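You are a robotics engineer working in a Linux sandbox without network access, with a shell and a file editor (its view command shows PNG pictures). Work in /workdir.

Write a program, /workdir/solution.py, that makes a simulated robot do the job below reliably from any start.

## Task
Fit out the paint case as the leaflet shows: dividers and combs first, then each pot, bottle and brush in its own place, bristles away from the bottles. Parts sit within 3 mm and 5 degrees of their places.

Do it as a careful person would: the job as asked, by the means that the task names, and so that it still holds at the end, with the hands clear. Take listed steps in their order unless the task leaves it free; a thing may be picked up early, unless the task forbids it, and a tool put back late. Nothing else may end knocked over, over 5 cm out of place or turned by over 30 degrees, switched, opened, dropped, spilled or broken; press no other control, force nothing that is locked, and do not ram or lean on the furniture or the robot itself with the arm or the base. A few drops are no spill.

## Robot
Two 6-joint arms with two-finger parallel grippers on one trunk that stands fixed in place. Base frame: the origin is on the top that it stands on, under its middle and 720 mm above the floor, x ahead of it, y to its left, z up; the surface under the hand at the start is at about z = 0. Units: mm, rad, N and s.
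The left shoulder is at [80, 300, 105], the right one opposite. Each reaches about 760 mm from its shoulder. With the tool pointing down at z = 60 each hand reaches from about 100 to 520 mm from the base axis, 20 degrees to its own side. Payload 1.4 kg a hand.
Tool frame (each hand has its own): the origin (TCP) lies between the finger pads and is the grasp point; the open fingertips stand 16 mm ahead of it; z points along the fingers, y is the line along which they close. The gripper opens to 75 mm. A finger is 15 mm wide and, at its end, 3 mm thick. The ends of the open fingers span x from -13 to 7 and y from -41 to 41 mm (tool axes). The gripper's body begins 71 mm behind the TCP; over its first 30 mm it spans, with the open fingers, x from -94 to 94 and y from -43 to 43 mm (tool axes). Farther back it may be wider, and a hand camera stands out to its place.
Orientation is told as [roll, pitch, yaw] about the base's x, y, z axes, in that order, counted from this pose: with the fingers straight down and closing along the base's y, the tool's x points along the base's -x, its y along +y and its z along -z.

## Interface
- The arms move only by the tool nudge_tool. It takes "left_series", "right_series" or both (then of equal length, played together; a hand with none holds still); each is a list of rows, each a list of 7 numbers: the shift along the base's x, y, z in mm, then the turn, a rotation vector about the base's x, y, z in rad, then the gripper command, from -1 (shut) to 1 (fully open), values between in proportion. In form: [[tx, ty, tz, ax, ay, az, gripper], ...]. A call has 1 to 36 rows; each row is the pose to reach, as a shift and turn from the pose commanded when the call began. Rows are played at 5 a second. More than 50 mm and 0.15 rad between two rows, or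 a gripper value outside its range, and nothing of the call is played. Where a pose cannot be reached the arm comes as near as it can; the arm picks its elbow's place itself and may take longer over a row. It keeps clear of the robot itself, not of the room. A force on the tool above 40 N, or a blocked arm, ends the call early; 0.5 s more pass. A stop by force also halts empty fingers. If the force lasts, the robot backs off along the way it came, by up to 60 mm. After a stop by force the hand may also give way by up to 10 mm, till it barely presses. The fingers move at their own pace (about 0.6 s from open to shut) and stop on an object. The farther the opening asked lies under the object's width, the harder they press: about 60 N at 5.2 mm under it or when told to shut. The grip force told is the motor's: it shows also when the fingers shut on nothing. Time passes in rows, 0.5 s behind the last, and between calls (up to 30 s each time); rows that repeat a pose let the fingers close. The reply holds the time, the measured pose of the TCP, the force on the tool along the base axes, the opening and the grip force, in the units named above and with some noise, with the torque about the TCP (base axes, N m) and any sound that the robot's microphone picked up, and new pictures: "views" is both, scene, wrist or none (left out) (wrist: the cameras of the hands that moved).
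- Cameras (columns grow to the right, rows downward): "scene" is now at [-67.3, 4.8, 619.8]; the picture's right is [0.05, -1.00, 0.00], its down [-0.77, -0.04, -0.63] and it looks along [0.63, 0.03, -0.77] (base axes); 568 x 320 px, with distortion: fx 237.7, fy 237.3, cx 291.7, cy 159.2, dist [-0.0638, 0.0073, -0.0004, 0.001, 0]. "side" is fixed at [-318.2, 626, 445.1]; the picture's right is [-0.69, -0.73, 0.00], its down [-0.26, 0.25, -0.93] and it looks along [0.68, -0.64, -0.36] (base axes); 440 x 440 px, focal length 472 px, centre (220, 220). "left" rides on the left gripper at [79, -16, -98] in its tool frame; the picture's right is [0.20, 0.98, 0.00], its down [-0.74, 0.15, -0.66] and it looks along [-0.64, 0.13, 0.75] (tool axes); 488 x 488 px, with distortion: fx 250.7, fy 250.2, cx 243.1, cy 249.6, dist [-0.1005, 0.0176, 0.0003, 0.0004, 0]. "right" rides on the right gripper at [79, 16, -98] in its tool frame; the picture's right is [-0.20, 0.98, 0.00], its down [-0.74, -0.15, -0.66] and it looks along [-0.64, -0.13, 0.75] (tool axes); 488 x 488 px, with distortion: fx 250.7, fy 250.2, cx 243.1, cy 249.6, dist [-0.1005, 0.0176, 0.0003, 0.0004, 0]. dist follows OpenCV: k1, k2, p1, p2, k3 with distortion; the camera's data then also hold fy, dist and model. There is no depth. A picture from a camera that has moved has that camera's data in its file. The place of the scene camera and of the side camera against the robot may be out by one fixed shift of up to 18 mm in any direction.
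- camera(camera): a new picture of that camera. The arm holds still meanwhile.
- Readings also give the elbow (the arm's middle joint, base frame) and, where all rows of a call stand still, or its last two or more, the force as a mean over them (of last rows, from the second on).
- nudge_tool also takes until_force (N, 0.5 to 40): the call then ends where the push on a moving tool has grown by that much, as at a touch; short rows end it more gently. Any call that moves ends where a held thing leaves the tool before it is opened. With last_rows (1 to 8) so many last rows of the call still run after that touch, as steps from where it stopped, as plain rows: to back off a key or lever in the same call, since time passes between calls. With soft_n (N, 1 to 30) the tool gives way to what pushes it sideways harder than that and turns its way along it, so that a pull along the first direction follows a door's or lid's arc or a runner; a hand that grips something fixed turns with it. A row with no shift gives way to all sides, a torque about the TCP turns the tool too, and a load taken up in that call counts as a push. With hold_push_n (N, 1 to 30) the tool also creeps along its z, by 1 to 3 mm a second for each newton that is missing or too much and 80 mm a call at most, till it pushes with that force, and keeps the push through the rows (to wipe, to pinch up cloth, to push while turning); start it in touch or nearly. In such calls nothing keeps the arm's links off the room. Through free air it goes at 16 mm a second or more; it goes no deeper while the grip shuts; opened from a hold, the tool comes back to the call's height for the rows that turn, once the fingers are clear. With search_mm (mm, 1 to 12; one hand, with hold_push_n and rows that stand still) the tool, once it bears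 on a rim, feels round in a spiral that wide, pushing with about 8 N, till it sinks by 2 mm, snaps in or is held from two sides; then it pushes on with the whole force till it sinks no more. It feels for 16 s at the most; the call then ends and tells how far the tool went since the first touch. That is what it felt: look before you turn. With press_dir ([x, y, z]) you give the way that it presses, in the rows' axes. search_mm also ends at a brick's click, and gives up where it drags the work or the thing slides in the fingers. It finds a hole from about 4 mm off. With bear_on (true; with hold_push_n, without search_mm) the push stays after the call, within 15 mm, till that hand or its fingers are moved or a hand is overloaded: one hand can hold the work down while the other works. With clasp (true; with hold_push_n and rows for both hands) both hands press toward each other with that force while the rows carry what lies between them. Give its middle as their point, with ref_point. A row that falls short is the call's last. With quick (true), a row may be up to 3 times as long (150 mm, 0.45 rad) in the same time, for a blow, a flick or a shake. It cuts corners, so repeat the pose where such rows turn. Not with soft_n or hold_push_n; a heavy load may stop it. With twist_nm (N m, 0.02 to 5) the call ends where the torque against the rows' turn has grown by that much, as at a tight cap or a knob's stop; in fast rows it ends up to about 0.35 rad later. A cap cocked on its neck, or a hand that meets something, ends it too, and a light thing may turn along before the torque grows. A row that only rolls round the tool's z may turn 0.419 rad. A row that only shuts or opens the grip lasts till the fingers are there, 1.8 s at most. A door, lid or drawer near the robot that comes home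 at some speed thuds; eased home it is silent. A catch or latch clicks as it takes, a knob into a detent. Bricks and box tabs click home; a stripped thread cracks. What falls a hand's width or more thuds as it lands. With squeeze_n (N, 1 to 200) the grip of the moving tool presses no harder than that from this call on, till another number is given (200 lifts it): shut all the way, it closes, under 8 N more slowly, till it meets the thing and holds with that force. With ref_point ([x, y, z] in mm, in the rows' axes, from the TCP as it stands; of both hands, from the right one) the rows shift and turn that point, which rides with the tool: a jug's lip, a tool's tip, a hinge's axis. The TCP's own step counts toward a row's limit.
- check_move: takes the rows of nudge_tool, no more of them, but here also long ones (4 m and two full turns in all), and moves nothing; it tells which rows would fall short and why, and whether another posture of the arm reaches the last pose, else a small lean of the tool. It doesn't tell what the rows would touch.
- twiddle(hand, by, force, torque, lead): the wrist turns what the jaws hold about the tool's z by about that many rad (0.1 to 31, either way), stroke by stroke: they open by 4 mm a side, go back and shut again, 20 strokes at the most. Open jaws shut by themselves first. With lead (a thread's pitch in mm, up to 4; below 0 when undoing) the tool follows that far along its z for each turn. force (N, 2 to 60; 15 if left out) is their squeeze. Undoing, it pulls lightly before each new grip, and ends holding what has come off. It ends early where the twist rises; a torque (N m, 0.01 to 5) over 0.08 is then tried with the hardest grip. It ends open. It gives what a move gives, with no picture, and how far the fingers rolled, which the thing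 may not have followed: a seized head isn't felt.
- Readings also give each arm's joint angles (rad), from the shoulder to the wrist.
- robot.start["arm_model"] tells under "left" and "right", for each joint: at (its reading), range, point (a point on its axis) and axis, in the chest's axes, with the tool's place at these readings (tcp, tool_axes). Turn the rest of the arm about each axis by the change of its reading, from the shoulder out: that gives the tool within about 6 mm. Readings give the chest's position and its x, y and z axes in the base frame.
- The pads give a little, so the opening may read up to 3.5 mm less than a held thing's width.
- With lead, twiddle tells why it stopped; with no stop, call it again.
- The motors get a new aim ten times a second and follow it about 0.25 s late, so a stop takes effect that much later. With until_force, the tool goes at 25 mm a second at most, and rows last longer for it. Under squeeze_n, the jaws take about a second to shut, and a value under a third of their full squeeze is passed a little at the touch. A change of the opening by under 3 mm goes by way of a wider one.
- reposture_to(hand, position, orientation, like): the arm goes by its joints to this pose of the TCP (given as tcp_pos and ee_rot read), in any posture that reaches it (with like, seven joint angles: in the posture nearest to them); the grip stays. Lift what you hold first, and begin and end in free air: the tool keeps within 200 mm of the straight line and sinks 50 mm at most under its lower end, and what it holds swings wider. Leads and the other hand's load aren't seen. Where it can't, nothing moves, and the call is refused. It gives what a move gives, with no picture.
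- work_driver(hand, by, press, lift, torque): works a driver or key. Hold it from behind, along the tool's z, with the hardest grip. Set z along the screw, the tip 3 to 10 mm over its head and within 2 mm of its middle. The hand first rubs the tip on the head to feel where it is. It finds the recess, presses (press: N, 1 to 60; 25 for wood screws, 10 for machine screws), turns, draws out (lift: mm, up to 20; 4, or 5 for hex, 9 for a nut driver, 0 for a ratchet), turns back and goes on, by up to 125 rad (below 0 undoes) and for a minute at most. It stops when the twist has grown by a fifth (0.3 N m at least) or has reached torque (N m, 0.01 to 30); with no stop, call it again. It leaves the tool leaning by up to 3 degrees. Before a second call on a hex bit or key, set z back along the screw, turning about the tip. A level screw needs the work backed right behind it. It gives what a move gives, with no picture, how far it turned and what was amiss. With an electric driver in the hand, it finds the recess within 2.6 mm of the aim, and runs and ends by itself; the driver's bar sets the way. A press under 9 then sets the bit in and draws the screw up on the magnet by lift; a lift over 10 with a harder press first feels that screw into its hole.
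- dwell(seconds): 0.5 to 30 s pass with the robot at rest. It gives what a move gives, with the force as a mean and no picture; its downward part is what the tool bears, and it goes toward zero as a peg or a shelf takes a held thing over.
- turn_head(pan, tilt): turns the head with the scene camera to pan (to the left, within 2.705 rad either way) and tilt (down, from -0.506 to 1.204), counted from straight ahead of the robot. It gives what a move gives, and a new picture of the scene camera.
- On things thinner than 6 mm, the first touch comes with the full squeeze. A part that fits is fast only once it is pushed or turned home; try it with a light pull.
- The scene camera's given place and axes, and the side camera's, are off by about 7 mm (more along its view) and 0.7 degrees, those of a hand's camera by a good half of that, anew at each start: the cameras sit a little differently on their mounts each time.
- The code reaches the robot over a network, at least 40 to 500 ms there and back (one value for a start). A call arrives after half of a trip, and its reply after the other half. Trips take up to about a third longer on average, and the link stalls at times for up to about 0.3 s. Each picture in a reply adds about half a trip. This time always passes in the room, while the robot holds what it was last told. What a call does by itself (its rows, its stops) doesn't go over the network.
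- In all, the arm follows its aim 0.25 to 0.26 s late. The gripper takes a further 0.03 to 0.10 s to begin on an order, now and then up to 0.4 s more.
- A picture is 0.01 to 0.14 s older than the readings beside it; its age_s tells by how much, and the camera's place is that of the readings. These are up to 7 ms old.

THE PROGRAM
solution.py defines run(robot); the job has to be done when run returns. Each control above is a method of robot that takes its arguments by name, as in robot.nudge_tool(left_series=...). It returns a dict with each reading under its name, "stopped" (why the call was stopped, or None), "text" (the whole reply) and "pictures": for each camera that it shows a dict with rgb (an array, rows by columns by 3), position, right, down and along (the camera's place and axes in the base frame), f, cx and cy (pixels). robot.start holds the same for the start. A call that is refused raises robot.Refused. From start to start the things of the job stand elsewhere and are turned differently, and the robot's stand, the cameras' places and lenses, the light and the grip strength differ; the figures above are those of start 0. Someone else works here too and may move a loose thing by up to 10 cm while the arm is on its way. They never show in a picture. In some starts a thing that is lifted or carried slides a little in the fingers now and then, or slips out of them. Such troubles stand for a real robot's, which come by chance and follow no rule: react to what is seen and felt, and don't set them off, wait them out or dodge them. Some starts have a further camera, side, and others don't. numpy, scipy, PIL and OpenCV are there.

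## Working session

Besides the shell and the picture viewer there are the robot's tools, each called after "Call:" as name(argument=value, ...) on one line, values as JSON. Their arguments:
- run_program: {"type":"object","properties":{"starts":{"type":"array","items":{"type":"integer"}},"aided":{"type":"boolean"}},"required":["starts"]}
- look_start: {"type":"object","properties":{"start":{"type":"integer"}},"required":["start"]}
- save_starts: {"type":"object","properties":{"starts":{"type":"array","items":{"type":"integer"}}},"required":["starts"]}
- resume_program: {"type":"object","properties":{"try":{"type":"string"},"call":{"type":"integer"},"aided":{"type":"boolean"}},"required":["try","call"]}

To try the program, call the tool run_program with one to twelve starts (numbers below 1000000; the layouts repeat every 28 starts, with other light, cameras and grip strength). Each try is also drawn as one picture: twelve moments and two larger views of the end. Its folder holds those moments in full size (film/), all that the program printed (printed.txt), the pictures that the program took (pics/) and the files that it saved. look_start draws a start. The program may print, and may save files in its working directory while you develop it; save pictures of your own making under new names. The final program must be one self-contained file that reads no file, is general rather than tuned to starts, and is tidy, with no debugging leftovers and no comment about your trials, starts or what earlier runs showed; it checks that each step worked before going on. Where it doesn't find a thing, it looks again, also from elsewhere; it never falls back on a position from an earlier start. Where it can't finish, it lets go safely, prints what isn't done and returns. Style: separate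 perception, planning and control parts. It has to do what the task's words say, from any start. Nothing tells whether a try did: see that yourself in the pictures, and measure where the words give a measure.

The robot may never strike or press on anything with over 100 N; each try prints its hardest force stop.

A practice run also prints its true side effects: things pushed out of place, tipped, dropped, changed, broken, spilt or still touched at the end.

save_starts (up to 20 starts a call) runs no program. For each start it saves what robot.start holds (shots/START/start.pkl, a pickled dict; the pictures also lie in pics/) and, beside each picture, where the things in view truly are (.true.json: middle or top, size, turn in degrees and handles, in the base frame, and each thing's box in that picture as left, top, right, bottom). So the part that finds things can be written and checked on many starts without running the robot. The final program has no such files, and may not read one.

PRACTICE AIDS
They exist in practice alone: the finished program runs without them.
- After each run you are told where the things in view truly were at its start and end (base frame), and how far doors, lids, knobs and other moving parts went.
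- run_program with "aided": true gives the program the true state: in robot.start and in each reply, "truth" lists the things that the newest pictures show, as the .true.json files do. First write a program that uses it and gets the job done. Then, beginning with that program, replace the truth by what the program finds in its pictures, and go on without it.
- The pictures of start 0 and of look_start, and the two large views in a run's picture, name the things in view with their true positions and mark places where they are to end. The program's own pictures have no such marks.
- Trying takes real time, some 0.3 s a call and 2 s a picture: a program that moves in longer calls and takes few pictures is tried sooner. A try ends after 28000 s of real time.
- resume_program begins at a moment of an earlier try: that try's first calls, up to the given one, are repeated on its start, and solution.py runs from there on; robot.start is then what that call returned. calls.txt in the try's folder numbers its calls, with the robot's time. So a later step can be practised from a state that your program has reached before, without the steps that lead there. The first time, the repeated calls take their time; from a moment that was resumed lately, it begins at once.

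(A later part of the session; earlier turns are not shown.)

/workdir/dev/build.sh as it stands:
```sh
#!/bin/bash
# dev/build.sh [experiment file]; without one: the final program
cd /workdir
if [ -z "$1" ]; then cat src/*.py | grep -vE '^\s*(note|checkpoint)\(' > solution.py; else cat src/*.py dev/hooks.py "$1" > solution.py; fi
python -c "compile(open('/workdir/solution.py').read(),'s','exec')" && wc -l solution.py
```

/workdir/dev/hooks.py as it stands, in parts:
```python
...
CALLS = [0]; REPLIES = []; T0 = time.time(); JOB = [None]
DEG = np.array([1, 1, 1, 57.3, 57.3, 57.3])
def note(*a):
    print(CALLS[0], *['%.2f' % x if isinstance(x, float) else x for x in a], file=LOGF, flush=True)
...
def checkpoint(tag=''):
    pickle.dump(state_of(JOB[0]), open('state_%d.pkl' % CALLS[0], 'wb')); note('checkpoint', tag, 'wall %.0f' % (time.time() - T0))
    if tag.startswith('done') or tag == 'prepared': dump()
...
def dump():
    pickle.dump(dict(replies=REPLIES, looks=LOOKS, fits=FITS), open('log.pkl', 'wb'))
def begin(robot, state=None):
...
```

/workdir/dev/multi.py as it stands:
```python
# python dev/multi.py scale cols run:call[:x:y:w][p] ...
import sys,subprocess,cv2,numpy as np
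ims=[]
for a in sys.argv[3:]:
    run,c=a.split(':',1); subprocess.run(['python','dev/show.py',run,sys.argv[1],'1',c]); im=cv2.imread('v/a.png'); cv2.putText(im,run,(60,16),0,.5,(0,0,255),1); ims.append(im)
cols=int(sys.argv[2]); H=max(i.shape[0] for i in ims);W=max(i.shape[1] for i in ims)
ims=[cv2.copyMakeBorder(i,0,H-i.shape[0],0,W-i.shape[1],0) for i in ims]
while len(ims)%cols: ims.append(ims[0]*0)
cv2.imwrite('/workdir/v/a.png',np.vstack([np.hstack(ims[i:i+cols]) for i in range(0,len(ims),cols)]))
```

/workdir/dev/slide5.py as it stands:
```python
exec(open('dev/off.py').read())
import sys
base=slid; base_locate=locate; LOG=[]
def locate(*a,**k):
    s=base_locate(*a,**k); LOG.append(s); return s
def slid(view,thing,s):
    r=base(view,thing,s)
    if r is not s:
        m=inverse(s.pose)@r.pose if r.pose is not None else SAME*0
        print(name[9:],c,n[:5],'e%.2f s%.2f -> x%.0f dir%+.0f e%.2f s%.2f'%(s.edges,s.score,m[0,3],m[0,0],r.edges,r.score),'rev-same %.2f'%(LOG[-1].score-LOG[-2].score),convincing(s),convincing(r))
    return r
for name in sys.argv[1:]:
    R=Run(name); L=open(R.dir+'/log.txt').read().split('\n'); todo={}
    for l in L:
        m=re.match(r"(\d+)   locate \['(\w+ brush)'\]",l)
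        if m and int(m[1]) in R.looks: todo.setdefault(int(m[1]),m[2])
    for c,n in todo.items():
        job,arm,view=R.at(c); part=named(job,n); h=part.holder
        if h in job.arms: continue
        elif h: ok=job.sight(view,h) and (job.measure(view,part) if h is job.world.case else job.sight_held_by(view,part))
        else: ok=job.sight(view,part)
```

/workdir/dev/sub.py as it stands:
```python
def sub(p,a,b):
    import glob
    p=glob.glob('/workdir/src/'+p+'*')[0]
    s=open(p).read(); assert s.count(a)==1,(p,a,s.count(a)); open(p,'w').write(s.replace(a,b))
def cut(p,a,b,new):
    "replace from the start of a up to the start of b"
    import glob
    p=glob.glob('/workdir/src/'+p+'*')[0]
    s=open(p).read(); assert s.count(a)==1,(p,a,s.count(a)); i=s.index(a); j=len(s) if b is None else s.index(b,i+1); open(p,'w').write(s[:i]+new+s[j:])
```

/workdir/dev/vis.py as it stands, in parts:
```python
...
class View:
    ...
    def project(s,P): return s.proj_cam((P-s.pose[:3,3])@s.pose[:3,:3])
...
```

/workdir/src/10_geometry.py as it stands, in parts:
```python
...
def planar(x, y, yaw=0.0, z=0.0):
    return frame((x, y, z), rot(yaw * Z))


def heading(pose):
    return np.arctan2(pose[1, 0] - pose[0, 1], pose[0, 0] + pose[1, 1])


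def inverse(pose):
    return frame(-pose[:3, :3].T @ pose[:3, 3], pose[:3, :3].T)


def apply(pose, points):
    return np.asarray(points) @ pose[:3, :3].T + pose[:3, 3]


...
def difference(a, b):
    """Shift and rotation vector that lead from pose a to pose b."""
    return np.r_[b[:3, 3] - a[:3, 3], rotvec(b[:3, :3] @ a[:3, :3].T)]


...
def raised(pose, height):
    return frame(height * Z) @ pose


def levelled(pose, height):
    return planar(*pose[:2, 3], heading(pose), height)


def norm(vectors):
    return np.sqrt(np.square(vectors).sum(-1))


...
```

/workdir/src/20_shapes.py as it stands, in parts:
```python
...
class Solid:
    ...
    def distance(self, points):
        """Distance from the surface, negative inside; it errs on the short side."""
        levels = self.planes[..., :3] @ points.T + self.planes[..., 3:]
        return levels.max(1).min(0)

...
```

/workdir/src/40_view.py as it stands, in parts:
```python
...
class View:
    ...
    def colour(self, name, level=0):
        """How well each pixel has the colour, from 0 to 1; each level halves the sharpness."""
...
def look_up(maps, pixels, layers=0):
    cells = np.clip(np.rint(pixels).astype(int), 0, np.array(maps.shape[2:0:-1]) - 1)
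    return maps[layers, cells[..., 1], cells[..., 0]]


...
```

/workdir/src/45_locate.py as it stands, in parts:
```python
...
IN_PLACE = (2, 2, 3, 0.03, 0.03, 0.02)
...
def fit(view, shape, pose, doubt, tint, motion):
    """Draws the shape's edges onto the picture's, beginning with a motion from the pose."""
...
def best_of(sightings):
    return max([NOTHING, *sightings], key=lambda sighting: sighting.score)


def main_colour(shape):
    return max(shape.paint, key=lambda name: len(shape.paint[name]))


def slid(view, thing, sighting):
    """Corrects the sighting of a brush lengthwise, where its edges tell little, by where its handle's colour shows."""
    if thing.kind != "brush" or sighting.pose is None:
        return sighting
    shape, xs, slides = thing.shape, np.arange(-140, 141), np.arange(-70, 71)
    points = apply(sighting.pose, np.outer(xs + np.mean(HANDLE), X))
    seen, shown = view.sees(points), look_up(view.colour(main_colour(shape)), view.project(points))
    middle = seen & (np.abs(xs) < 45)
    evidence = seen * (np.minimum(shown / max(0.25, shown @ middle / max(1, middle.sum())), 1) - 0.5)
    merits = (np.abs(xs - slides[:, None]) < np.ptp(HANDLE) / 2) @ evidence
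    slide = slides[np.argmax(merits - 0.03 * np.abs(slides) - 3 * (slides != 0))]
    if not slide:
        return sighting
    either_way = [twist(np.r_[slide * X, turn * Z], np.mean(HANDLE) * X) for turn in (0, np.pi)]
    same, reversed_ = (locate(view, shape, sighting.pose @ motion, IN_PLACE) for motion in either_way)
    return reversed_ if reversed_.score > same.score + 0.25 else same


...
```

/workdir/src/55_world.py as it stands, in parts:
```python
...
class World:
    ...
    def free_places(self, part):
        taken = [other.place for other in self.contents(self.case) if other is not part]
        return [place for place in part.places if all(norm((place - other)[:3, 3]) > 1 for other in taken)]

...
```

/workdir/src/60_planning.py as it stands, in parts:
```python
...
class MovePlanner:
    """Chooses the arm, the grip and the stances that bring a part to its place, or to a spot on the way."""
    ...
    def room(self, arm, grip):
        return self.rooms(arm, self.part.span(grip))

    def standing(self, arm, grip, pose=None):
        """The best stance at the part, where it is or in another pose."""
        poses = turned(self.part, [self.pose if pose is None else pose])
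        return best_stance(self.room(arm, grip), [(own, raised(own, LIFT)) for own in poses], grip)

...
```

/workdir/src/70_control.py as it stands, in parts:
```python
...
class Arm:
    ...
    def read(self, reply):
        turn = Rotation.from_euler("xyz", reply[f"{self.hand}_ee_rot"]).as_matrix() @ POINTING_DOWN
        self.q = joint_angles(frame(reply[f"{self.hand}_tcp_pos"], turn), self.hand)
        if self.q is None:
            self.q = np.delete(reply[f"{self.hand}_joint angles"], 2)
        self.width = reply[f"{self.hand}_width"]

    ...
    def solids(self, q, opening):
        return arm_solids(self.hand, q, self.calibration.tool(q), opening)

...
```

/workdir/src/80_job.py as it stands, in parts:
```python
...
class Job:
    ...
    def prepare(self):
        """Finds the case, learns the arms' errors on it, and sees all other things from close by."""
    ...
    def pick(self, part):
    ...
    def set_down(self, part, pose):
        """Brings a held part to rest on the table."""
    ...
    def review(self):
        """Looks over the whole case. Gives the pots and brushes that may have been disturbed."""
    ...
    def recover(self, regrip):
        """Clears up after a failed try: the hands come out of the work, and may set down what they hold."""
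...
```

```bash
cd /workdir; export OMP_NUM_THREADS=1; cat > /tmp/ed.py <<'E'
exec(open('dev/sub.py').read())
sub('45','''look_up(view.colour(main_colour(shape)), view.project(points))''','''look_up(view.colour(main_colour(shape), 2), view.project(points))''')
sub('45','''    same, reversed_ = (locate(view, shape, sighting.pose @ motion, IN_PLACE) for motion in either_way)
    return reversed_ if reversed_.score > same.score + 0.25 else same
''','''    same_way, other_way = (locate(view, shape, sighting.pose @ motion, IN_PLACE) for motion in either_way)
    best = best_of([sighting, same_way])
    return other_way if other_way.score > best.score + 0.25 else best
''')
E
python /tmp/ed.py; (python dev/slide5.py 040_start3 040_start20 040_start25 > /tmp/a.txt &  python dev/slide5.py 040_start12 040_start55 040_start7 > /tmp/b.txt; wait); cat /tmp/a.txt /tmp/b.txt | grep -v "False False" | cut -c1-60 | paste - - | column -t | cut -c1-200
cat > dev/e9.py <<'E'
def near_spot(job, part, source, dice):
    "a free spot on the table within 100 mm of where it was"
    planner = MovePlanner(job.world, [part.holder], part); solids = [(s, inverse(p)) for s, p in job.world.solids([part])]
    for k in range(3000):
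        r = 100 + k / 30; d = dice.uniform(-r, r, 2)
        if norm(d) > r: continue
        spot = planar(*(source[:2, 3] + d), heading(source) + dice.uniform(-.4, .4), part.rest); bulk = apply(spot, part.bulk)
        if all(s.distance(apply(b, bulk)).min() > 8 for s, b in solids):
            lowest = apply(spot @ part.grip, planner.room(part.holder, part.grip).points)[:, 2].min()
            cost, pose = planner.standing(part.holder, part.grip, raised(spot, np.clip(2 - lowest, 0, 9)))
            if cost < 5: return pose
def displace(job, part, dice, mode):
    part.place = job.world.free_places(part)[0]
    plan = job.pick(part); holder, seat = part.origin
    if mode == 'A':
        motion = dice.uniform(-1, 1, 3) * (42, 8, .22)
        pose = raised(levelled(plan.source, plan.source[2, 3]) @ planar(*motion) @ inverse(levelled(plan.source, plan.source[2, 3])) @ plan.source, 4)
    else:
        pose = near_spot(job, part, plan.source, dice)
    job.set_down(part, pose)
    note('DISPLACED', part.name, mode, apply(part.pose, part.shape.middle), difference(plan.source, part.pose) * DEG)
    part.holder, part.seat, part.sure = holder, seat, True
def run(robot):
    job = begin(robot); dice = np.random.default_rng(int(abs(sum(robot.start['left_tcp_pos'])) * 1000 + robot.start['pictures']['scene']['rgb'].sum()))
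    try:
        job.prepare(); checkpoint('prepared')
        todo = [('long divider', dice.choice(['', 'B'])), ('short divider 1', 'B'), ('short divider 3', 'B'), ('comb 1', ''), ('comb 2', ''), ('black brush', 'A'), ('red brush', dice.choice(['A', 'B']))]
        for name, mode in todo:
            part = next(p for p in job.world.parts if p.name == name)
            try:
                if mode: displace(job, part, dice, mode)
            except Trouble as t: note('DISPLACING FAILED', t); job.recover(False)
            try: job.fit(part)
            except Trouble as t: note('ESCAPED', t)
            note('RESULT', name, part.fitted); print(name, mode, part.fitted)
        job.review()
    except Exception: traceback.print_exc()
    dump(); print('calls', CALLS[0], 'wall %.0f' % (time.time() - T0))
E
dev/build.sh dev/e9.py
```

```text
2844 solution.py
bash: column: command not found
```

```bash
cat /tmp/a.txt /tmp/b.txt | grep -v "False False" | cut -c1-52 | paste - - - 
```

```text
3 229 blue  e0.69 s1.03 -> x32 dir+1 e0.98 s1.87 rev	3 246 blue  e0.59 s1.12 -> x24 dir+1 e0.78 s1.51 rev	3 254 blue  e0.67 s1.18 -> x20 dir+1 e0.85 s1.67 rev
3 257 blue  e0.74 s1.28 -> x26 dir+1 e0.85 s1.68 rev	3 269 blue  e0.66 s1.30 -> x27 dir+1 e0.87 s1.69 rev	3 288 blue  e0.58 s1.07 -> x23 dir+1 e0.73 s1.36 rev
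3 296 blue  e0.56 s1.32 -> x12 dir+1 e0.81 s1.66 rev	3 299 blue  e0.66 s1.42 -> x8 dir+1 e0.91 s1.73 rev-	3 404 red b e0.48 s0.93 -> x31 dir+1 e0.99 s1.56 rev
20 697 red b e0.49 s0.65 -> x70 dir+1 e0.63 s1.12 re	20 719 red b e0.78 s1.40 -> x27 dir+1 e0.79 s1.64 re	25 312 red b e0.46 s0.68 -> x-26 dir+1 e0.61 s1.27 r
12 232 blue  e0.77 s1.16 -> x26 dir+1 e0.89 s1.69 re	12 249 blue  e0.76 s1.36 -> x26 dir+1 e0.86 s1.75 re	12 252 blue  e0.66 s1.22 -> x15 dir+1 e0.69 s1.50 re
12 256 blue  e0.72 s1.27 -> x27 dir+1 e0.89 s1.66 re	12 267 blue  e0.57 s1.02 -> x21 dir+1 e0.88 s1.38 re	12 270 blue  e0.63 s1.14 -> x9 dir+1 e0.88 s1.42 rev
12 395 red b e0.65 s1.04 -> x35 dir+1 e0.87 s1.75 re	12 398 red b e0.61 s1.07 -> x34 dir+1 e0.79 s1.77 re	12 401 red b e0.66 s0.98 -> x27 dir+1 e0.73 s1.70 re
12 404 red b e0.74 s1.24 -> x27 dir+1 e0.86 s1.73 re	12 419 red b e0.69 s1.32 -> x23 dir+1 e0.70 s1.69 re	12 423 red b e0.81 s1.25 -> x25 dir+1 e0.82 s1.63 re
12 426 red b e0.61 s1.25 -> x22 dir+1 e0.76 s1.77 re	12 438 red b e0.35 s0.86 -> x23 dir+1 e0.79 s1.45 re	55 769 blue  e0.66 s1.05 -> x-13 dir+1 e0.73 s1.41 r
7 197 blue  e0.59 s1.22 -> x23 dir+1 e1.00 s1.59 rev		
```

Call:
run_program(starts=[27,20,1,9,14,22], aided=true)

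```text
start 27: the program ran to its end; ended at 657 s after 363 calls; force stops 0; side effects: none; picture: runs/041_start27/film.png
truly, at the start (base frame, mm): wooden paint case middle [371.0, -100.0, 22.0], turned -90.0 degrees; long divider middle [191.0, -128.0, 20.0], turned -91.0 degrees; short divider middle [396.0, 263.0, 20.0], turned -74.0 degrees; short divider middle [406.0, 229.0, 20.0], turned -74.0 degrees; short divider middle [416.0, 194.0, 20.0], turned -74.0 degrees; short divider middle [426.0, 160.0, 20.0], turned -74.0 degrees; short divider middle [436.0, 125.0, 20.0], turned -74.0 degrees; brush comb middle [232.0, -54.0, 15.0], turned -1.0 degrees; brush comb middle [222.0, -319.0, 15.0], turned -179.0 degrees; red paint pot middle [226.0, -424.0, 28.0], turned 57.0 degrees; orange paint pot middle [315.0, -500.0, 28.0], turned 102.0 degrees; yellow paint pot middle [274.0, -289.0, 28.0], turned 149.0 degrees; green paint pot middle [126.0, -447.0, 28.0], turned -78.0 degrees; blue paint pot middle [317.0, -377.0, 28.0], turned 63.0 degrees; purple paint pot middle [462.0, -492.0, 28.0], turned -128.0 degrees; oil bottle middle [389.0, -447.0, 37.0], turned 19.0 degrees
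truly, at the end (base frame, mm): wooden paint case middle [371.0, -100.0, 22.0], turned -90.0 degrees; long divider middle [408.0, -101.0, 27.0], turned 90.0 degrees; short divider middle [427.0, -10.0, 27.0], turned -90.0 degrees; short divider middle [406.0, 231.0, 20.0], turned -74.0 degrees; short divider middle [427.0, -56.0, 27.0], turned -90.0 degrees; short divider middle [425.0, 162.0, 20.0], turned -74.0 degrees; short divider middle [435.0, 127.0, 20.0], turned -74.0 degrees; brush comb middle [338.0, -135.0, 20.0], turned -90.0 degrees; brush comb middle [339.0, -40.0, 20.0], turned -90.0 degrees; red paint pot middle [226.0, -424.0, 28.0], turned 57.0 degrees; orange paint pot middle [315.0, -500.0, 28.0], turned 102.0 degrees; yellow paint pot middle [274.0, -289.0, 28.0], turned 149.0 degrees; green paint pot middle [126.0, -447.0, 28.0], turned -78.0 degrees; blue paint pot middle [317.0, -377.0, 28.0], turned 63.0 degrees; purple paint pot middle [462.0, -492.0, 28.0], turned -128.0 degrees; oil bottle middle [389.0, -447.0, 37.0], turned 19.0 degrees
long divider  True
short divider 1 B True
short divider 3 B True
comb 1  True
comb 2  True
black brush A True
red brush A True
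calls 363 wall 539

start 20: the program ran to its end; ended at 1683 s after 1916 calls; force stops 0; side effects: none; picture: runs/041_start20/film.png
truly, at the start (base frame, mm): wooden paint case middle [387.0, 120.0, 22.0], turned -91.0 degrees; long divider middle [183.0, 118.0, 20.0], turned -88.0 degrees; short divider middle [398.0, 464.0, 20.0], turned -80.0 degrees; short divider middle [405.0, 428.0, 20.0], turned -80.0 degrees; short divider middle [411.0, 393.0, 20.0], turned -80.0 degrees; short divider middle [418.0, 358.0, 20.0], turned -80.0 degrees; short divider middle [424.0, 322.0, 20.0], turned -80.0 degrees; brush comb middle [254.0, 139.0, 15.0], turned 169.0 degrees; brush comb middle [252.0, -88.0, 15.0], turned -151.0 degrees; red paint pot middle [131.0, -135.0, 28.0], turned -2.0 degrees; orange paint pot middle [313.0, -206.0, 28.0], turned 107.0 degrees; yellow paint pot middle [337.0, -133.0, 28.0], turned -86.0 degrees; green paint pot middle [407.0, -167.0, 28.0], turned 25.0 degrees; blue paint pot middle [116.0, -60.0, 28.0], turned 111.0 degrees; purple paint pot middle [123.0, 92.0, 28.0], turned -114.0 degrees; oil bottle middle [149.0, -275.0, 37.0], turned -171.0 degrees
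truly, at the end (base frame, mm): wooden paint case middle [387.0, 120.0, 22.0], turned -91.0 degrees; long divider middle [424.0, 120.0, 27.0], turned -91.0 degrees; short divider middle [444.0, 209.0, 27.0], turned -90.0 degrees; short divider middle [404.0, 432.0, 20.0], turned -79.0 degrees; short divider middle [493.0, 456.0, 15.0], turned -95.0 degrees; short divider middle [417.0, 361.0, 20.0], turned -79.0 degrees; short divider middle [424.0, 327.0, 20.0], turned -79.0 degrees; brush comb middle [355.0, 181.0, 20.0], turned -90.0 degrees; brush comb middle [354.0, 85.0, 20.0], turned -91.0 degrees; red paint pot middle [131.0, -135.0, 28.0], turned -2.0 degrees; orange paint pot middle [313.0, -206.0, 28.0], turned 107.0 degrees; yellow paint pot middle [337.0, -133.0, 28.0], turned -86.0 degrees; green paint pot middle [407.0, -167.0, 28.0], turned 25.0 degrees; blue paint pot middle [116.0, -60.0, 28.0], turned 111.0 degrees; purple paint pot middle [123.0, 92.0, 28.0], turned -114.0 degrees; oil bottle middle [149.0, -275.0, 37.0], turned -171.0 degrees
Try 1: the long divider can't be made out.
Try 2: the long divider can't be made out.
Try 3: the long divider can't be made out.
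Try 4: the long divider doesn't go in.
Try 5: the long divider doesn't go in.
long divider B True
short divider 1 B True
Try 1: the short divider 3 wasn't gripped.
Try 2: the short divider 3 is out of reach.
Try 3: the short divider 3 is out of reach.
short divider 3 B False
comb 1  True
comb 2  True
Try 1: the black brush isn't in its place.
black brush A True
red brush A True
calls 1916 wall 1349

start 1: the program ran to its end; ended at 752 s after 450 calls; force stops 0; side effects: none; picture: runs/041_start1/film.png
truly, at the start (base frame, mm): wooden paint case middle [379.0, 325.0, 22.0], turned -92.0 degrees; long divider middle [197.0, 239.0, 20.0], turned -86.0 degrees; short divider middle [429.0, 679.0, 20.0], turned -101.0 degrees; short divider middle [423.0, 644.0, 20.0], turned -101.0 degrees; short divider middle [416.0, 608.0, 20.0], turned -101.0 degrees; short divider middle [409.0, 573.0, 20.0], turned -101.0 degrees; short divider middle [403.0, 538.0, 20.0], turned -101.0 degrees; brush comb middle [250.0, 376.0, 15.0], turned 5.0 degrees; brush comb middle [318.0, 117.0, 15.0], turned -127.0 degrees; red paint pot middle [129.0, 173.0, 28.0], turned 49.0 degrees; orange paint pot middle [248.0, -140.0, 28.0], turned 30.0 degrees; yellow paint pot middle [380.0, -57.0, 28.0], turned 151.0 degrees; green paint pot middle [435.0, 64.0, 28.0], turned 148.0 degrees; blue paint pot middle [448.0, -21.0, 28.0], turned -3.0 degrees; purple paint pot middle [314.0, -124.0, 28.0], turned -10.0 degrees; oil bottle middle [340.0, 21.0, 37.0], turned -81.0 degrees
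truly, at the end (base frame, mm): wooden paint case middle [379.0, 325.0, 22.0], turned -92.0 degrees; long divider middle [416.0, 323.0, 27.0], turned -92.0 degrees; short divider middle [438.0, 412.0, 27.0], turned -92.0 degrees; short divider middle [423.0, 646.0, 20.0], turned -101.0 degrees; short divider middle [436.0, 368.0, 27.0], turned -92.0 degrees; short divider middle [410.0, 575.0, 20.0], turned -100.0 degrees; short divider middle [404.0, 540.0, 20.0], turned -100.0 degrees; brush comb middle [348.0, 386.0, 20.0], turned -92.0 degrees; brush comb middle [345.0, 291.0, 20.0], turned -92.0 degrees; red paint pot middle [129.0, 173.0, 28.0], turned 49.0 degrees; orange paint pot middle [248.0, -140.0, 28.0], turned 30.0 degrees; yellow paint pot middle [380.0, -57.0, 28.0], turned 151.0 degrees; green paint pot middle [435.0, 64.0, 28.0], turned 148.0 degrees; blue paint pot middle [448.0, -21.0, 28.0], turned -3.0 degrees; purple paint pot middle [314.0, -124.0, 28.0], turned -10.0 degrees; oil bottle middle [340.0, 21.0, 37.0], turned -81.0 degrees
long divider  True
Try 1: the short divider 1 is out of reach.
short divider 1 B True
Try 1: the short divider 3 wasn't gripped.
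short divider 3 B True
comb 1  True
comb 2  True
black brush A True
red brush A True
calls 450 wall 603

start 9: the program ran to its end; ended at 1012 s after 589 calls; force stops 0; side effects: none; picture: runs/041_start9/film.png
truly, at the start (base frame, mm): wooden paint case middle [381.0, 372.0, 22.0], turned -92.0 degrees; long divider middle [180.0, 386.0, 20.0], turned -88.0 degrees; short divider middle [446.0, 785.0, 20.0], turned -80.0 degrees; short divider middle [452.0, 749.0, 20.0], turned -80.0 degrees; short divider middle [459.0, 714.0, 20.0], turned -80.0 degrees; short divider middle [465.0, 678.0, 20.0], turned -80.0 degrees; short divider middle [472.0, 643.0, 20.0], turned -80.0 degrees; brush comb middle [242.0, 484.0, 15.0], turned 4.0 degrees; brush comb middle [256.0, 362.0, 15.0], turned 179.0 degrees; red paint pot middle [234.0, 248.0, 28.0], turned 175.0 degrees; orange paint pot middle [294.0, 131.0, 28.0], turned -83.0 degrees; yellow paint pot middle [234.0, -12.0, 28.0], turned 67.0 degrees; green paint pot middle [163.0, 179.0, 28.0], turned -90.0 degrees; blue paint pot middle [367.0, 124.0, 28.0], turned 148.0 degrees; purple paint pot middle [122.0, 409.0, 28.0], turned 123.0 degrees; oil bottle middle [433.0, 131.0, 37.0], turned -36.0 degrees
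truly, at the end (base frame, mm): wooden paint case middle [377.0, 371.0, 22.0], turned -94.0 degrees; long divider middle [414.0, 368.0, 27.0], turned 86.0 degrees; short divider middle [438.0, 457.0, 27.0], turned -93.0 degrees; short divider middle [452.0, 750.0, 20.0], turned -79.0 degrees; short divider middle [436.0, 412.0, 27.0], turned -94.0 degrees; short divider middle [465.0, 679.0, 20.0], turned -79.0 degrees; short divider middle [472.0, 643.0, 20.0], turned -79.0 degrees; brush comb middle [342.0, 338.0, 20.0], turned -94.0 degrees; brush comb middle [348.0, 433.0, 20.0], turned 86.0 degrees; red paint pot middle [234.0, 248.0, 28.0], turned 175.0 degrees; orange paint pot middle [294.0, 131.0, 28.0], turned -83.0 degrees; yellow paint pot middle [234.0, -12.0, 28.0], turned 67.0 degrees; green paint pot middle [163.0, 179.0, 28.0], turned -90.0 degrees; blue paint pot middle [367.0, 124.0, 28.0], turned 148.0 degrees; purple paint pot middle [122.0, 409.0, 28.0], turned 123.0 degrees; oil bottle middle [433.0, 131.0, 37.0], turned -36.0 degrees
For now, the purple pot is nowhere to be seen.
Try 1: the long divider doesn't go in.
Try 2: the long divider doesn't go in.
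Try 3: the long divider doesn't go in.
long divider B True
short divider 1 B True
short divider 3 B True
comb 1  True
comb 2  True
black brush A True
red brush A True
calls 589 wall 830

start 14: the program ran to its end; ended at 1378 s after 852 calls; force stops 0; side effects: none; picture: runs/041_start14/film.png
truly, at the start (base frame, mm): wooden paint case middle [372.0, 33.0, 22.0], turned -88.0 degrees; long divider middle [188.0, 50.0, 20.0], turned -90.0 degrees; short divider middle [442.0, 450.0, 20.0], turned -110.0 degrees; short divider middle [430.0, 416.0, 20.0], turned -110.0 degrees; short divider middle [417.0, 382.0, 20.0], turned -110.0 degrees; short divider middle [405.0, 349.0, 20.0], turned -110.0 degrees; short divider middle [392.0, 315.0, 20.0], turned -110.0 degrees; brush comb middle [238.0, 102.0, 15.0], turned -1.0 degrees; brush comb middle [70.0, 83.0, 15.0], turned 65.0 degrees; red paint pot middle [228.0, -112.0, 28.0], turned 103.0 degrees; orange paint pot middle [519.0, -235.0, 28.0], turned -84.0 degrees; yellow paint pot middle [100.0, -88.0, 28.0], turned -55.0 degrees; green paint pot middle [163.0, -170.0, 28.0], turned -33.0 degrees; blue paint pot middle [296.0, -177.0, 28.0], turned -65.0 degrees; purple paint pot middle [174.0, -304.0, 28.0], turned 161.0 degrees; oil bottle middle [377.0, -337.0, 37.0], turned 179.0 degrees
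truly, at the end (base frame, mm): wooden paint case middle [356.0, 58.0, 22.0], turned -81.0 degrees; long divider middle [392.0, 64.0, 27.0], turned -81.0 degrees; short divider middle [374.0, 267.0, 15.0], turned 71.0 degrees; short divider middle [431.0, 420.0, 20.0], turned -110.0 degrees; short divider middle [397.0, 155.0, 27.0], turned -81.0 degrees; short divider middle [406.0, 353.0, 20.0], turned -110.0 degrees; short divider middle [393.0, 319.0, 20.0], turned -110.0 degrees; brush comb middle [238.0, 102.0, 15.0], turned -1.0 degrees; brush comb middle [315.0, 113.0, 20.0], turned 99.0 degrees; red paint pot middle [228.0, -112.0, 28.0], turned 103.0 degrees; orange paint pot middle [519.0, -235.0, 28.0], turned -84.0 degrees; yellow paint pot middle [100.0, -88.0, 28.0], turned -55.0 degrees; green paint pot middle [163.0, -170.0, 28.0], turned -33.0 degrees; blue paint pot middle [296.0, -177.0, 28.0], turned -65.0 degrees; purple paint pot middle [174.0, -304.0, 28.0], turned 161.0 degrees; oil bottle middle [377.0, -337.0, 37.0], turned 179.0 degrees
long divider B True
Try 1: the short divider 1 wasn't gripped.
Try 2: the short divider 1 is out of reach.
Try 3: the short divider 1 doesn't go in.
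Try 4: the short divider 1 doesn't go in.
Try 5: the short divider 1 doesn't go in.
Try 6: the short divider 1 doesn't go in.
Try 7: the short divider 1 doesn't go in.
short divider 1 B False
Try 1: the short divider 3 wasn't gripped.
short divider 3 B True
comb 1  True
Try 1: the comb 2 is out of reach.
Try 2: the comb 2 is out of reach.
comb 2  False
Try 1: the black brush isn't in its place.
Try 2: the black brush isn't in its place.
Try 3: the black brush isn't in its place.
black brush A True
Try 1: the red brush isn't in its place.
red brush A True
calls 852 wall 1134

start 22: the program ran to its end; ended at 652 s after 378 calls; force stops 0; side effects: none; picture: runs/041_start22/film.png
truly, at the start (base frame, mm): wooden paint case middle [385.0, 155.0, 22.0], turned -91.0 degrees; long divider middle [194.0, 120.0, 20.0], turned -94.0 degrees; short divider middle [400.0, 519.0, 20.0], turned -78.0 degrees; short divider middle [408.0, 484.0, 20.0], turned -78.0 degrees; short divider middle [416.0, 449.0, 20.0], turned -78.0 degrees; short divider middle [423.0, 414.0, 20.0], turned -78.0 degrees; short divider middle [431.0, 379.0, 20.0], turned -78.0 degrees; brush comb middle [331.0, 378.0, 15.0], turned 5.0 degrees; brush comb middle [157.0, -88.0, 15.0], turned -100.0 degrees; red paint pot middle [247.0, -118.0, 28.0], turned -68.0 degrees; orange paint pot middle [337.0, -219.0, 28.0], turned -42.0 degrees; yellow paint pot middle [60.0, 113.0, 28.0], turned -48.0 degrees; green paint pot middle [571.0, -173.0, 28.0], turned -95.0 degrees; blue paint pot middle [506.0, -133.0, 28.0], turned -46.0 degrees; purple paint pot middle [372.0, -110.0, 28.0], turned -151.0 degrees; oil bottle middle [143.0, -18.0, 37.0], turned -152.0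 degrees
truly, at the end (base frame, mm): wooden paint case middle [384.0, 155.0, 22.0], turned -91.0 degrees; long divider middle [421.0, 155.0, 27.0], turned -91.0 degrees; short divider middle [441.0, 244.0, 27.0], turned -90.0 degrees; short divider middle [407.0, 491.0, 20.0], turned -78.0 degrees; short divider middle [440.0, 200.0, 27.0], turned -90.0 degrees; short divider middle [422.0, 420.0, 20.0], turned -77.0 degrees; short divider middle [430.0, 385.0, 20.0], turned -77.0 degrees; brush comb middle [352.0, 216.0, 20.0], turned -91.0 degrees; brush comb middle [351.0, 121.0, 20.0], turned -90.0 degrees; red paint pot middle [247.0, -118.0, 28.0], turned -68.0 degrees; orange paint pot middle [337.0, -219.0, 28.0], turned -42.0 degrees; yellow paint pot middle [60.0, 113.0, 28.0], turned -48.0 degrees; green paint pot middle [571.0, -173.0, 28.0], turned -95.0 degrees; blue paint pot middle [506.0, -133.0, 28.0], turned -46.0 degrees; purple paint pot middle [372.0, -110.0, 28.0], turned -151.0 degrees; oil bottle middle [143.0, -18.0, 37.0], turned -152.0 degrees
long divider B True
short divider 1 B True
short divider 3 B True
comb 1  True
comb 2  True
black brush A True
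red brush A True
calls 378 wall 540
```

```bash
cd /workdir; cat > dev/seg.sh <<'E'
#!/bin/bash
# seg.sh RUN 'from pattern' 'to pattern' [locates per call]
f=runs/$1/log.txt; n=$(grep -n "$2" $f | head -1 | cut -d: -f1); m=$(grep -n "$3" $f | head -1| cut -d: -f1)
sed -n "${n},${m}p" $f | grep -v "swarm\|checkpoint\|at grip" | awk -v k=${4:-2} '!/locate/ || c[$1]++<k' | sed 's/  */ /g; s/ [0-9.]*s$//' | cut -c1-140
E
chmod +x dev/seg.sh; dev/seg.sh 041_start14 "RESULT long" "RESULT short divider 1" | awk '!/step/ || c[int($1/8)]++<1' | head -90
```

```text
178 RESULT long divider True
178 plan short divider 1 left 1.54 False 19 [ 3. 0. 29. 0. -0.15 0. ]
181 locate ['divider rack'] e0.83 c0.93 s2.02 sh1.00 [-0.41 -1.39 -1.4 0.35 0.5 -0.22]
181 locate ['short divider 1'] e0.93 c0.59 s1.57 sh0.73 [-0.17 1.01 0.14 2. -0.02 0.09]
184 width 4.00 [ 0.84 -0.02 1.57 -0.02 -0.44 -0.24]
188 locate ['short divider 1'] e0.93 c0.85 s0.84 sh0.48 [ 1.04 0.06 0.76 0.06 0.27 -0.02]
192 DISPLACED short divider 1 B [354.69 500.06 15. ] [-86.35 45.76 -4.19 -2.38 0.34 0.65]
192 plan short divider 1 left 1.58 False 19 [ 3. 0. 29. 0. -0.15 0. ]
195 locate ['divider rack'] e0.66 c0.91 s1.86 sh1.00 [ 1.51 0.93 -1.97 -0.02 0.46 -0.38]
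195 locate ['short divider 1'] e0.44 c0.86 s1.37 sh0.94 [-7.02 1.45 0.28 -7.97 -0.01 -0.19]
195 plan short divider 1 left 0.82 False 19 [ 3. 0. 29. 0. -0.3 0. ]
198 locate ['divider rack'] e0.74 c0.83 s1.87 sh1.00 [-0.72 1.75 -2.07 0.02 0.4 0.39]
198 locate ['short divider 1'] e0.78 c0.43 s1.39 sh0.99 [-3.48 -0.36 -0.14 5.1 0.02 0.02]
201 width 0.00 [ 0.06 0.79 -0.02 0.04 0.01 0.11]
202 TROUBLE short divider 1 the short divider 1 wasn't gripped
211 plan short divider 1 left 2.13 False 19 [ 3. 0. 29. 0. -0.6 0. ]
216 locate ['divider rack'] e0.72 c0.86 s1.92 sh0.99 [-1.62 -0.94 -1.63 0.56 0.12 0.05]
216 locate ['short divider 1'] e0.48 c0.40 s1.10 sh0.99 [-0.21 4.25 0.5 9.4 0.01 -0.31]
219 locate ['divider rack'] e0.65 c0.69 s1.24 sh0.57 [ 1.67 1.16 -1.82 0.87 0.3 0.02]
219 locate ['short divider 1'] e0.34 c0.14 s0.64 sh1.00 [ 7.53 -0.1 0.13 0.29 -0.08 -0.05]
221 plan short divider 1 None inf False None None
221 TROUBLE short divider 1 the short divider 1 is out of reach
230 locate ['divider rack'] e0.74 c0.93 s1.94 sh1.00 [ 0.64 -2.26 -1.62 0.3 0.27 -0.34]
230 locate ['divider rack'] e0.63 c0.85 s1.74 sh1.00 [-5.84 -4.61 -1.46 -0.46 -0.11 -1.27]
233 locate ['divider rack'] e0.77 c0.91 s1.94 sh0.97 [-0.71 2.49 -1.55 0.54 0.39 0.25]
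233 locate ['short divider 1'] e0.37 c0.52 s0.81 sh0.93 [-2.01 -0.61 -0.09 -2.66 0.01 0.36]
236 locate ['divider rack'] e0.68 c0.89 s1.82 sh0.95 [-3.23 -0.25 -1.68 0.18 0.27 0.04]
236 locate ['short divider 1'] e0.37 c0.60 s0.93 sh0.92 [-5.24 -0.21 -0.01 0.63 0.04 0.4 ]
239 locate ['divider rack'] e0.72 c0.90 s1.82 sh0.86 [ 0.38 0. -1.73 0.39 0.09 0.15]
239 locate ['short divider 1'] e0.28 c0.55 s0.81 sh0.94 [-0.89 -0.31 -0.09 -2.34 0. 0.38]
239 made out short divider 1 True [357.25 508.45 12.93] [ 0.16 -0.49 0.86]
263 plan short divider 1 left 1.48 True 19 [ 3. 0. 29. 0.24 -0. 3.13]
268 locate ['case'] none
268 locate ['divider rack'] e0.76 c0.87 s1.55 sh0.68 [-1.18 -0.77 0.3 0.24 -0.1 -0.26]
272 width 4.30 [-0.48 -0.43 -2.45 0.01 -0.04 0.15]
277 locate ['short divider 1'] e0.88 c0.81 s0.90 sh0.44 [-2.5 -0.13 3.69 -0.04 16.78 -0.09]
277 locate ['short divider 1'] e0.55 c0.85 s0.62 sh0.39 [-0.5 -0.01 0.22 -0.02 0.01 0.01]
300 plan short divider 1 left 0.94 False 19 [ 3. 0. 29. 0. -0.3 0. ]
306 locate ['short divider 1'] e0.88 c0.93 s2.09 sh0.99 [ 0.02 0.32 -0.06 -0.37 -0.19 -0.15]
309 width 4.10 [-0.17 0.38 -0.68 -0.01 0.28 0.16]
314 locate ['short divider 1'] e0.81 c0.93 s0.84 sh0.49 [-1.03 -0.02 -0.44 0.01 1.28 0.03]
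314 locate ['case'] e0.93 c0.83 s1.60 sh0.49 [ 1.93 2.45 -0.49 0.23 0.42 0.44]
317 over [ 0.64 -0.44 0.07]
318 step 0 [ 2.13 -0.22 6.11] slack 4.20 [-0.14 -0.81 0.1 ]
320 step 0 [ 1.31 -1.07 6.19] slack 4.20 [-0.16 -0.64 0.21]
326 TROUBLE short divider 1 the short divider 1 doesn't go in
334 locate ['short divider 1'] e0.76 c0.92 s0.81 sh0.49 [-0.14 -0.06 0.5 -0.03 -0.27 -0. ]
334 locate ['case'] e0.91 c0.83 s1.56 sh0.46 [-1.66 -1.46 -0.46 0.27 0.5 -0.23]
336 over [ 0.11 -0.14 -0.2 ]
337 step 0 [1.52 1.42 6.2 ] slack 4.20 [-0.07 -0.48 0.12]
344 step 1 [-8.66 7.13 6.44] slack 4 [1. 0.81 0.51]
346 TROUBLE short divider 1 the short divider 1 doesn't go in
360 locate ['short divider 1'] e0.86 c0.89 s0.84 sh0.49 [ 1.57 -0.01 -0.09 0. -1.11 -0.06]
369 plan short divider 1 left 2.73 False 19 [ 3. 0. 29. 0. -0.6 0. ]
373 locate ['short divider 1'] e0.83 c0.82 s1.99 sh1.00 [ 0.32 0.2 -1.4 0.3 0.05 0.02]
376 width 4.00 [ 0.51 0.23 0.5 0.12 -0.04 0.03]
380 locate ['short divider 1'] e0.83 c0.89 s0.82 sh0.54 [ 0.14 0.14 0.79 -0.01 -1. -0.22]
380 locate ['case'] e0.94 c0.80 s1.51 sh0.38 [-2.77 6.35 -1.08 0.09 -0.18 1.79]
383 locate ['short divider 1'] e0.81 c0.86 s0.81 sh0.54 [ 0.35 0.05 -0.23 -0.02 0.05 -0.1 ]
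383 locate ['case'] e0.94 c0.80 s1.51 sh0.38 [ 1.34 1.36 -1.07 0.01 -0.24 0.23]
384 over [ 0.16 0.09 -0. ]
385 step 0 [ 1.71 -0.46 2.79] slack 4.20 [-0.46 -0.5 0.1 ]
390 TROUBLE short divider 1 the short divider 1 doesn't go in
398 locate ['short divider 1'] e0.80 c0.89 s0.79 sh0.54 [ 0.18 0.04 -0.17 -0.01 0.12 -0.03]
398 locate ['case'] e0.93 c0.82 s1.54 sh0.37 [-5. 7.55 -0.81 0.03 -0.14 1.91]
401 locate ['short divider 1'] e0.78 c0.90 s0.79 sh0.54 [ 0.01 0.06 -0.14 0.03 0.21 0.01]
401 locate ['case'] e0.94 c0.83 s1.56 sh0.38 [ 0.06 0.44 -1.05 0.04 -0.14 -0.09]
404 over [-0.25 -0.45 0.29]
405 step 0 [ 0.43 -1.58 1.77] slack 4.20 [-0.49 -0.48 -0.07]
408 step 1 [-6.65 6.32 6.06] slack 4 [1.17 0.85 0.15]
410 TROUBLE short divider 1 the short divider 1 doesn't go in
425 locate ['short divider 1'] e0.78 c0.81 s0.73 sh0.54 [-0.16 0.04 0.03 0.04 0.26 0.07]
471 plan short divider 1 left 5.10 False 19 [ 3. 0. 29. 0. -0.15 0. ]
477 locate ['short divider 1'] e0.84 c0.90 s1.98 sh0.99 [-1.81 0.14 0.4 -0.31 -0.02 0.35]
480 width 4.30 [ 1.27 -0.36 0.29 0.17 -0.14 0.2 ]
485 locate ['short divider 1'] e0.80 c0.92 s0.86 sh0.49 [-0.85 -0.07 0.17 -0.04 0.54 -0.04]
485 locate ['case'] e0.92 c0.93 s1.78 sh0.52 [-5.59 8.74 -0.94 0.31 -0.05 1.61]
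488 locate ['short divider 1'] e0.88 c0.90 s0.93 sh0.49 [ 0.07 -0.06 0.33 -0.04 -0.27 -0.07]
488 locate ['case'] e0.92 c0.93 s1.77 sh0.48 [-0.14 0.08 -1.18 0.27 -0.04 0.03]
490 over [0.25 0.29 0.46]
491 step 0 [2.09 0.16 7.49] slack 4.20 [-0.2 -1.03 -0.08]
496 step 1 [-5.59 2.53 7.79] slack 4 [ 0.41 0.28 -0.08]
498 TROUBLE short divider 1 the short divider 1 doesn't go in
518 locate ['short divider 1'] e0.83 c0.86 s0.80 sh0.47 [ 0.83 -0.01 0.2 0.05 -0.9 0.02]
522 RESULT short divider 1 False
```

```bash
cd /workdir; export OMP_NUM_THREADS=1; python dev/multi.py 0.8 4 041_start14:198p 041_start14:233p 041_start14:236p 041_start14:239p 041_start14:268p 041_start14:306p 041_start14:314p 041_start14:373p; dev/seg.sh 041_start20 "checkpoint prepared" "RESULT long" 1 | awk '!/step/ || c[int($1/8)]++<1' | cut -c1-110| head -75
```

```text
100 plan long divider left 0.85 False 19 [-67.5 0. 28. 0.47 -0. 3.11]
107 locate ['stand'] e0.73 c0.88 s1.80 sh0.73 [-1.98 1.16 1.12 0.12 0.12 -0.17]
110 width 4.20 [ 0.02 1.5 -0.13 0.18 0.2 0.1 ]
114 locate ['long divider'] e0.97 c0.64 s1.04 sh0.30 [-0.33 -0.02 -0.62 0.02 0.27 -0.04]
118 DISPLACED long divider B [221.92 99.3 15. ] [ 36.95 -18.24 -6.39 0.28 3.69 -8.46]
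118 plan long divider left 0.83 False 19 [-67.5 0. 28. 0.47 -0. 3.11]
121 locate ['stand'] e0.51 c0.52 s1.15 sh0.75 [-0.11 -1.79 0.92 -0.69 0.08 0.41]
125 locate ['stand'] e0.67 c0.61 s1.31 sh1.00 [-16.05 -33.57 1.77 -0.03 -0.51 -7.64]
125 plan long divider left 0.87 False 19 [-67.5 0. 28. 0.47 -0. 3.11]
129 locate ['stand'] e0.63 c0.18 s0.93 sh0.78 [ 0.67 -0.3 -3.09 -0.02 -0.05 0.07]
132 locate ['stand'] e0.42 c0.60 s1.19 sh1.00 [ 2.19 10.72 1.36 0.01 0.14 0.18]
132 plan long divider left 0.87 False 19 [-67.5 0. 28. 0.47 -0. 3.11]
135 locate ['stand'] e0.63 c0.16 s0.89 sh0.74 [ 1.17 -0.12 -3.04 -0.08 -0.13 -0.06]
139 locate ['stand'] e0.77 c0.49 s1.43 sh1.00 [ 1.49 -0.84 -3.95 1.18 0.05 0.12]
139 plan long divider left 0.87 False 19 [-67.5 0. 28. 0.47 -0. 3.11]
143 locate ['stand'] e0.60 c0.10 s0.79 sh0.78 [-1.21 1.43 -2.89 -0.08 -0.27 -0.54]
146 locate ['stand'] e0.78 c0.54 s1.47 sh1.00 [-1.52 1.16 -3.55 1.29 0.16 -0.35]
146 plan long divider left 0.87 False 19 [-67.5 0. 28. 0.47 -0. 3.11]
150 locate ['stand'] e0.61 c0.13 s0.83 sh0.76 [ 1.38 -0.47 -2.62 -0.13 -0.25 0.16]
153 locate ['stand'] e0.81 c0.58 s1.53 sh1.00 [ 0.18 0.28 -4.08 1.15 0.11 -0.01]
153 plan long divider left 0.87 False 19 [-67.5 0. 28. 0.47 -0. 3.11]
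156 locate ['stand'] e0.61 c0.13 s0.85 sh0.79 [ 0.76 -0.75 -3.22 -0.01 -0.2 0.18]
159 locate ['stand'] e0.76 c0.49 s1.41 sh1.00 [ 1.31 -0.83 -3.87 1.13 0.14 0.23]
159 plan long divider left 0.87 False 19 [-67.5 0. 28. 0.47 -0. 3.11]
162 locate ['stand'] e0.32 c0.58 s0.84 sh0.73 [-4.62 38.48 1.68 0.15 0.02 8.3 ]
166 locate ['stand'] e0.80 c0.61 s1.56 sh1.00 [-1.54 0.67 -3.58 1.2 0.14 0.02]
166 plan long divider left 0.87 False 19 [67.5 0. 28. 0. -0.3 0. ]
170 locate ['stand'] e0.64 c0.13 s0.83 sh0.74 [ 1.07 -0.43 -3.18 -0.11 -0.13 -0.05]
170 TROUBLE long divider the long divider can't be made out
179 locate ['stand'] e0.82 c0.56 s1.50 sh1.00 [ 0.48 0.2 -3.82 1.18 0.11 -0.18]
232 plan long divider left 0.96 False 19 [67.5 0. 28. 0.24 -0. 3.13]
237 locate ['stand'] e0.42 c0.42 s0.66 sh0.58 [ 0.58 11.06 -3.42 0.03 0.04 -3.87]
241 locate ['stand'] e0.79 c0.49 s1.42 sh1.00 [-0.01 0.35 -3.93 1.21 0.03 -0.11]
293 plan long divider left 0.95 False 19 [-67.5 0. 28. 0. -0.15 0. ]
298 locate ['stand'] e0.41 c0.43 s0.71 sh0.55 [-3.81 11.5 1.58 -0.02 -0.03 -4.74]
302 locate ['stand'] e0.82 c0.65 s1.63 sh1.00 [-0.65 0.13 -3.26 0.94 0.29 0.09]
355 plan long divider left 0.92 False 19 [-67.5 0. 28. 0. -0.15 0. ]
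360 locate ['stand'] e0.41 c0.43 s0.71 sh0.59 [-1.39 11.46 0.11 0.01 -0.17 -4.8 ]
364 locate ['stand'] e0.85 c0.48 s1.44 sh1.00 [ 0.8 0.05 -4.12 1.27 0.05 -0.04]
416 plan long divider left 0.96 False 19 [-67.5 0. 28. 0. -0.15 0. ]
421 locate ['stand'] e0.37 c0.42 s0.70 sh0.57 [-3.2 11.24 -1. 0.04 -0.06 -4.74]
425 locate ['stand'] e0.81 c0.41 s1.38 sh1.00 [ 0.04 -0.07 -3.72 1.07 0.04 0. ]
477 plan long divider left 0.97 False 19 [-67.5 0. 28. 0. -0.15 0. ]
482 locate ['stand'] e0.46 c0.49 s0.79 sh0.52 [-1.91 11.65 0.52 -0.06 -0.15 -4.66]
486 locate ['stand'] e0.81 c0.57 s1.54 sh1.00 [-0.4 0.25 -3.35 0.99 0.23 0.03]
539 plan long divider left 0.94 False 19 [-67.5 0. 28. 0. -0.15 0. ]
544 locate ['stand'] e0.36 c0.42 s0.65 sh0.61 [ 1.61 12.09 -0.35 -0.02 0.06 -5. ]
548 locate ['stand'] e0.81 c0.49 s1.44 sh1.00 [ 0.27 0.23 -4.07 1.24 0.08 -0.11]
600 plan long divider left 0.96 False 19 [67.5 0. 28. 0.24 -0. 3.13]
605 locate ['stand'] e0.57 c0.16 s0.55 sh0.47 [ 1.32 0.08 -0.55 -0.37 -0. 0.11]
609 locate ['stand'] e0.82 c0.61 s1.58 sh1.00 [-0.73 -0.07 -3.56 0.99 0.16 0.2 ]
662 plan long divider left 0.95 False 19 [-67.5 0. 28. 0. -0.15 0. ]
667 locate ['stand'] e0.42 c0.40 s0.70 sh0.58 [-4.26 11.07 -3.71 0.08 0.1 -4.92]
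667 TROUBLE long divider the long divider can't be made out
677 locate ['stand'] e0.78 c0.52 s1.46 sh1.00 [ 0.59 0.25 -3.82 1.17 0.01 -0.02]
752 plan long divider right 1.36 False 19 [-67.5 0. 28. 0. -0.6 0. ]
757 locate ['stand'] e0.44 c0.52 s0.96 sh0.95 [14.82 21.21 2.48 0.1 0.08 8.83]
764 locate ['stand'] e0.83 c0.47 s1.44 sh1.00 [ 0.06 0.12 -4.29 1.29 0.08 -0.21]
838 plan long divider right 1.36 False 19 [-67.5 0. 28. 0. -0.6 0. ]
843 locate ['stand'] e0.43 c0.39 s0.82 sh0.78 [ 2.84 7. -5.47 -0.21 -0.1 2.34]
851 locate ['stand'] e0.84 c0.52 s1.48 sh1.00 [-0.15 0.54 -3.67 1.43 0.1 0.16]
926 plan long divider right 1.37 False 19 [-67.5 0. 28. 0. -0.6 0. ]
931 locate ['stand'] e0.40 c0.63 s1.12 sh1.00 [ 8.89 38.76 3.68 -0.2 -0.37 6.47]
939 locate ['stand'] e0.80 c0.52 s1.44 sh1.00 [-0.17 -0.15 -3.77 1.18 0.1 -0.08]
1014 plan long divider right 1.36 False 19 [-67.5 0. 28. 0. -0.6 0. ]
1019 locate ['stand'] e0.46 c0.56 s1.02 sh0.94 [10.74 20.84 3.75 0.24 -0.22 9.07]
1027 locate ['stand'] e0.80 c0.60 s1.54 sh1.00 [-0.48 0.11 -3.63 1.18 0.16 0.09]
1102 plan long divider right 1.36 False 19 [-67.5 0. 28. 0. -0.6 0. ]
1107 locate ['stand'] e0.40 c0.37 s0.79 sh0.77 [ 5.4 7.62 -3.14 0.1 0.03 3.12]
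1115 locate ['stand'] e0.77 c0.45 s1.36 sh1.00 [ 0.85 0.29 -3.91 1.19 0.06 -0.16]
1190 plan long divider right 1.36 False 19 [-67.5 0. 28. 0. -0.6 0. ]
1195 locate ['stand'] e0.44 c0.55 s0.99 sh0.94 [12.71 20.88 3. 0.15 -0.22 9.09]
1203 locate ['stand'] e0.81 c0.58 s1.54 sh1.00 [-0.41 -0.08 -3.55 1.26 0.07 0.21]
1278 plan long divider right 1.37 False 19 [67.5 0. 28. 0.93 -0. 3. ]
1283 locate ['stand'] e0.47 c0.51 s0.97 sh0.94 [10.59 20.99 3.74 0.18 -0.19 8.81]
```

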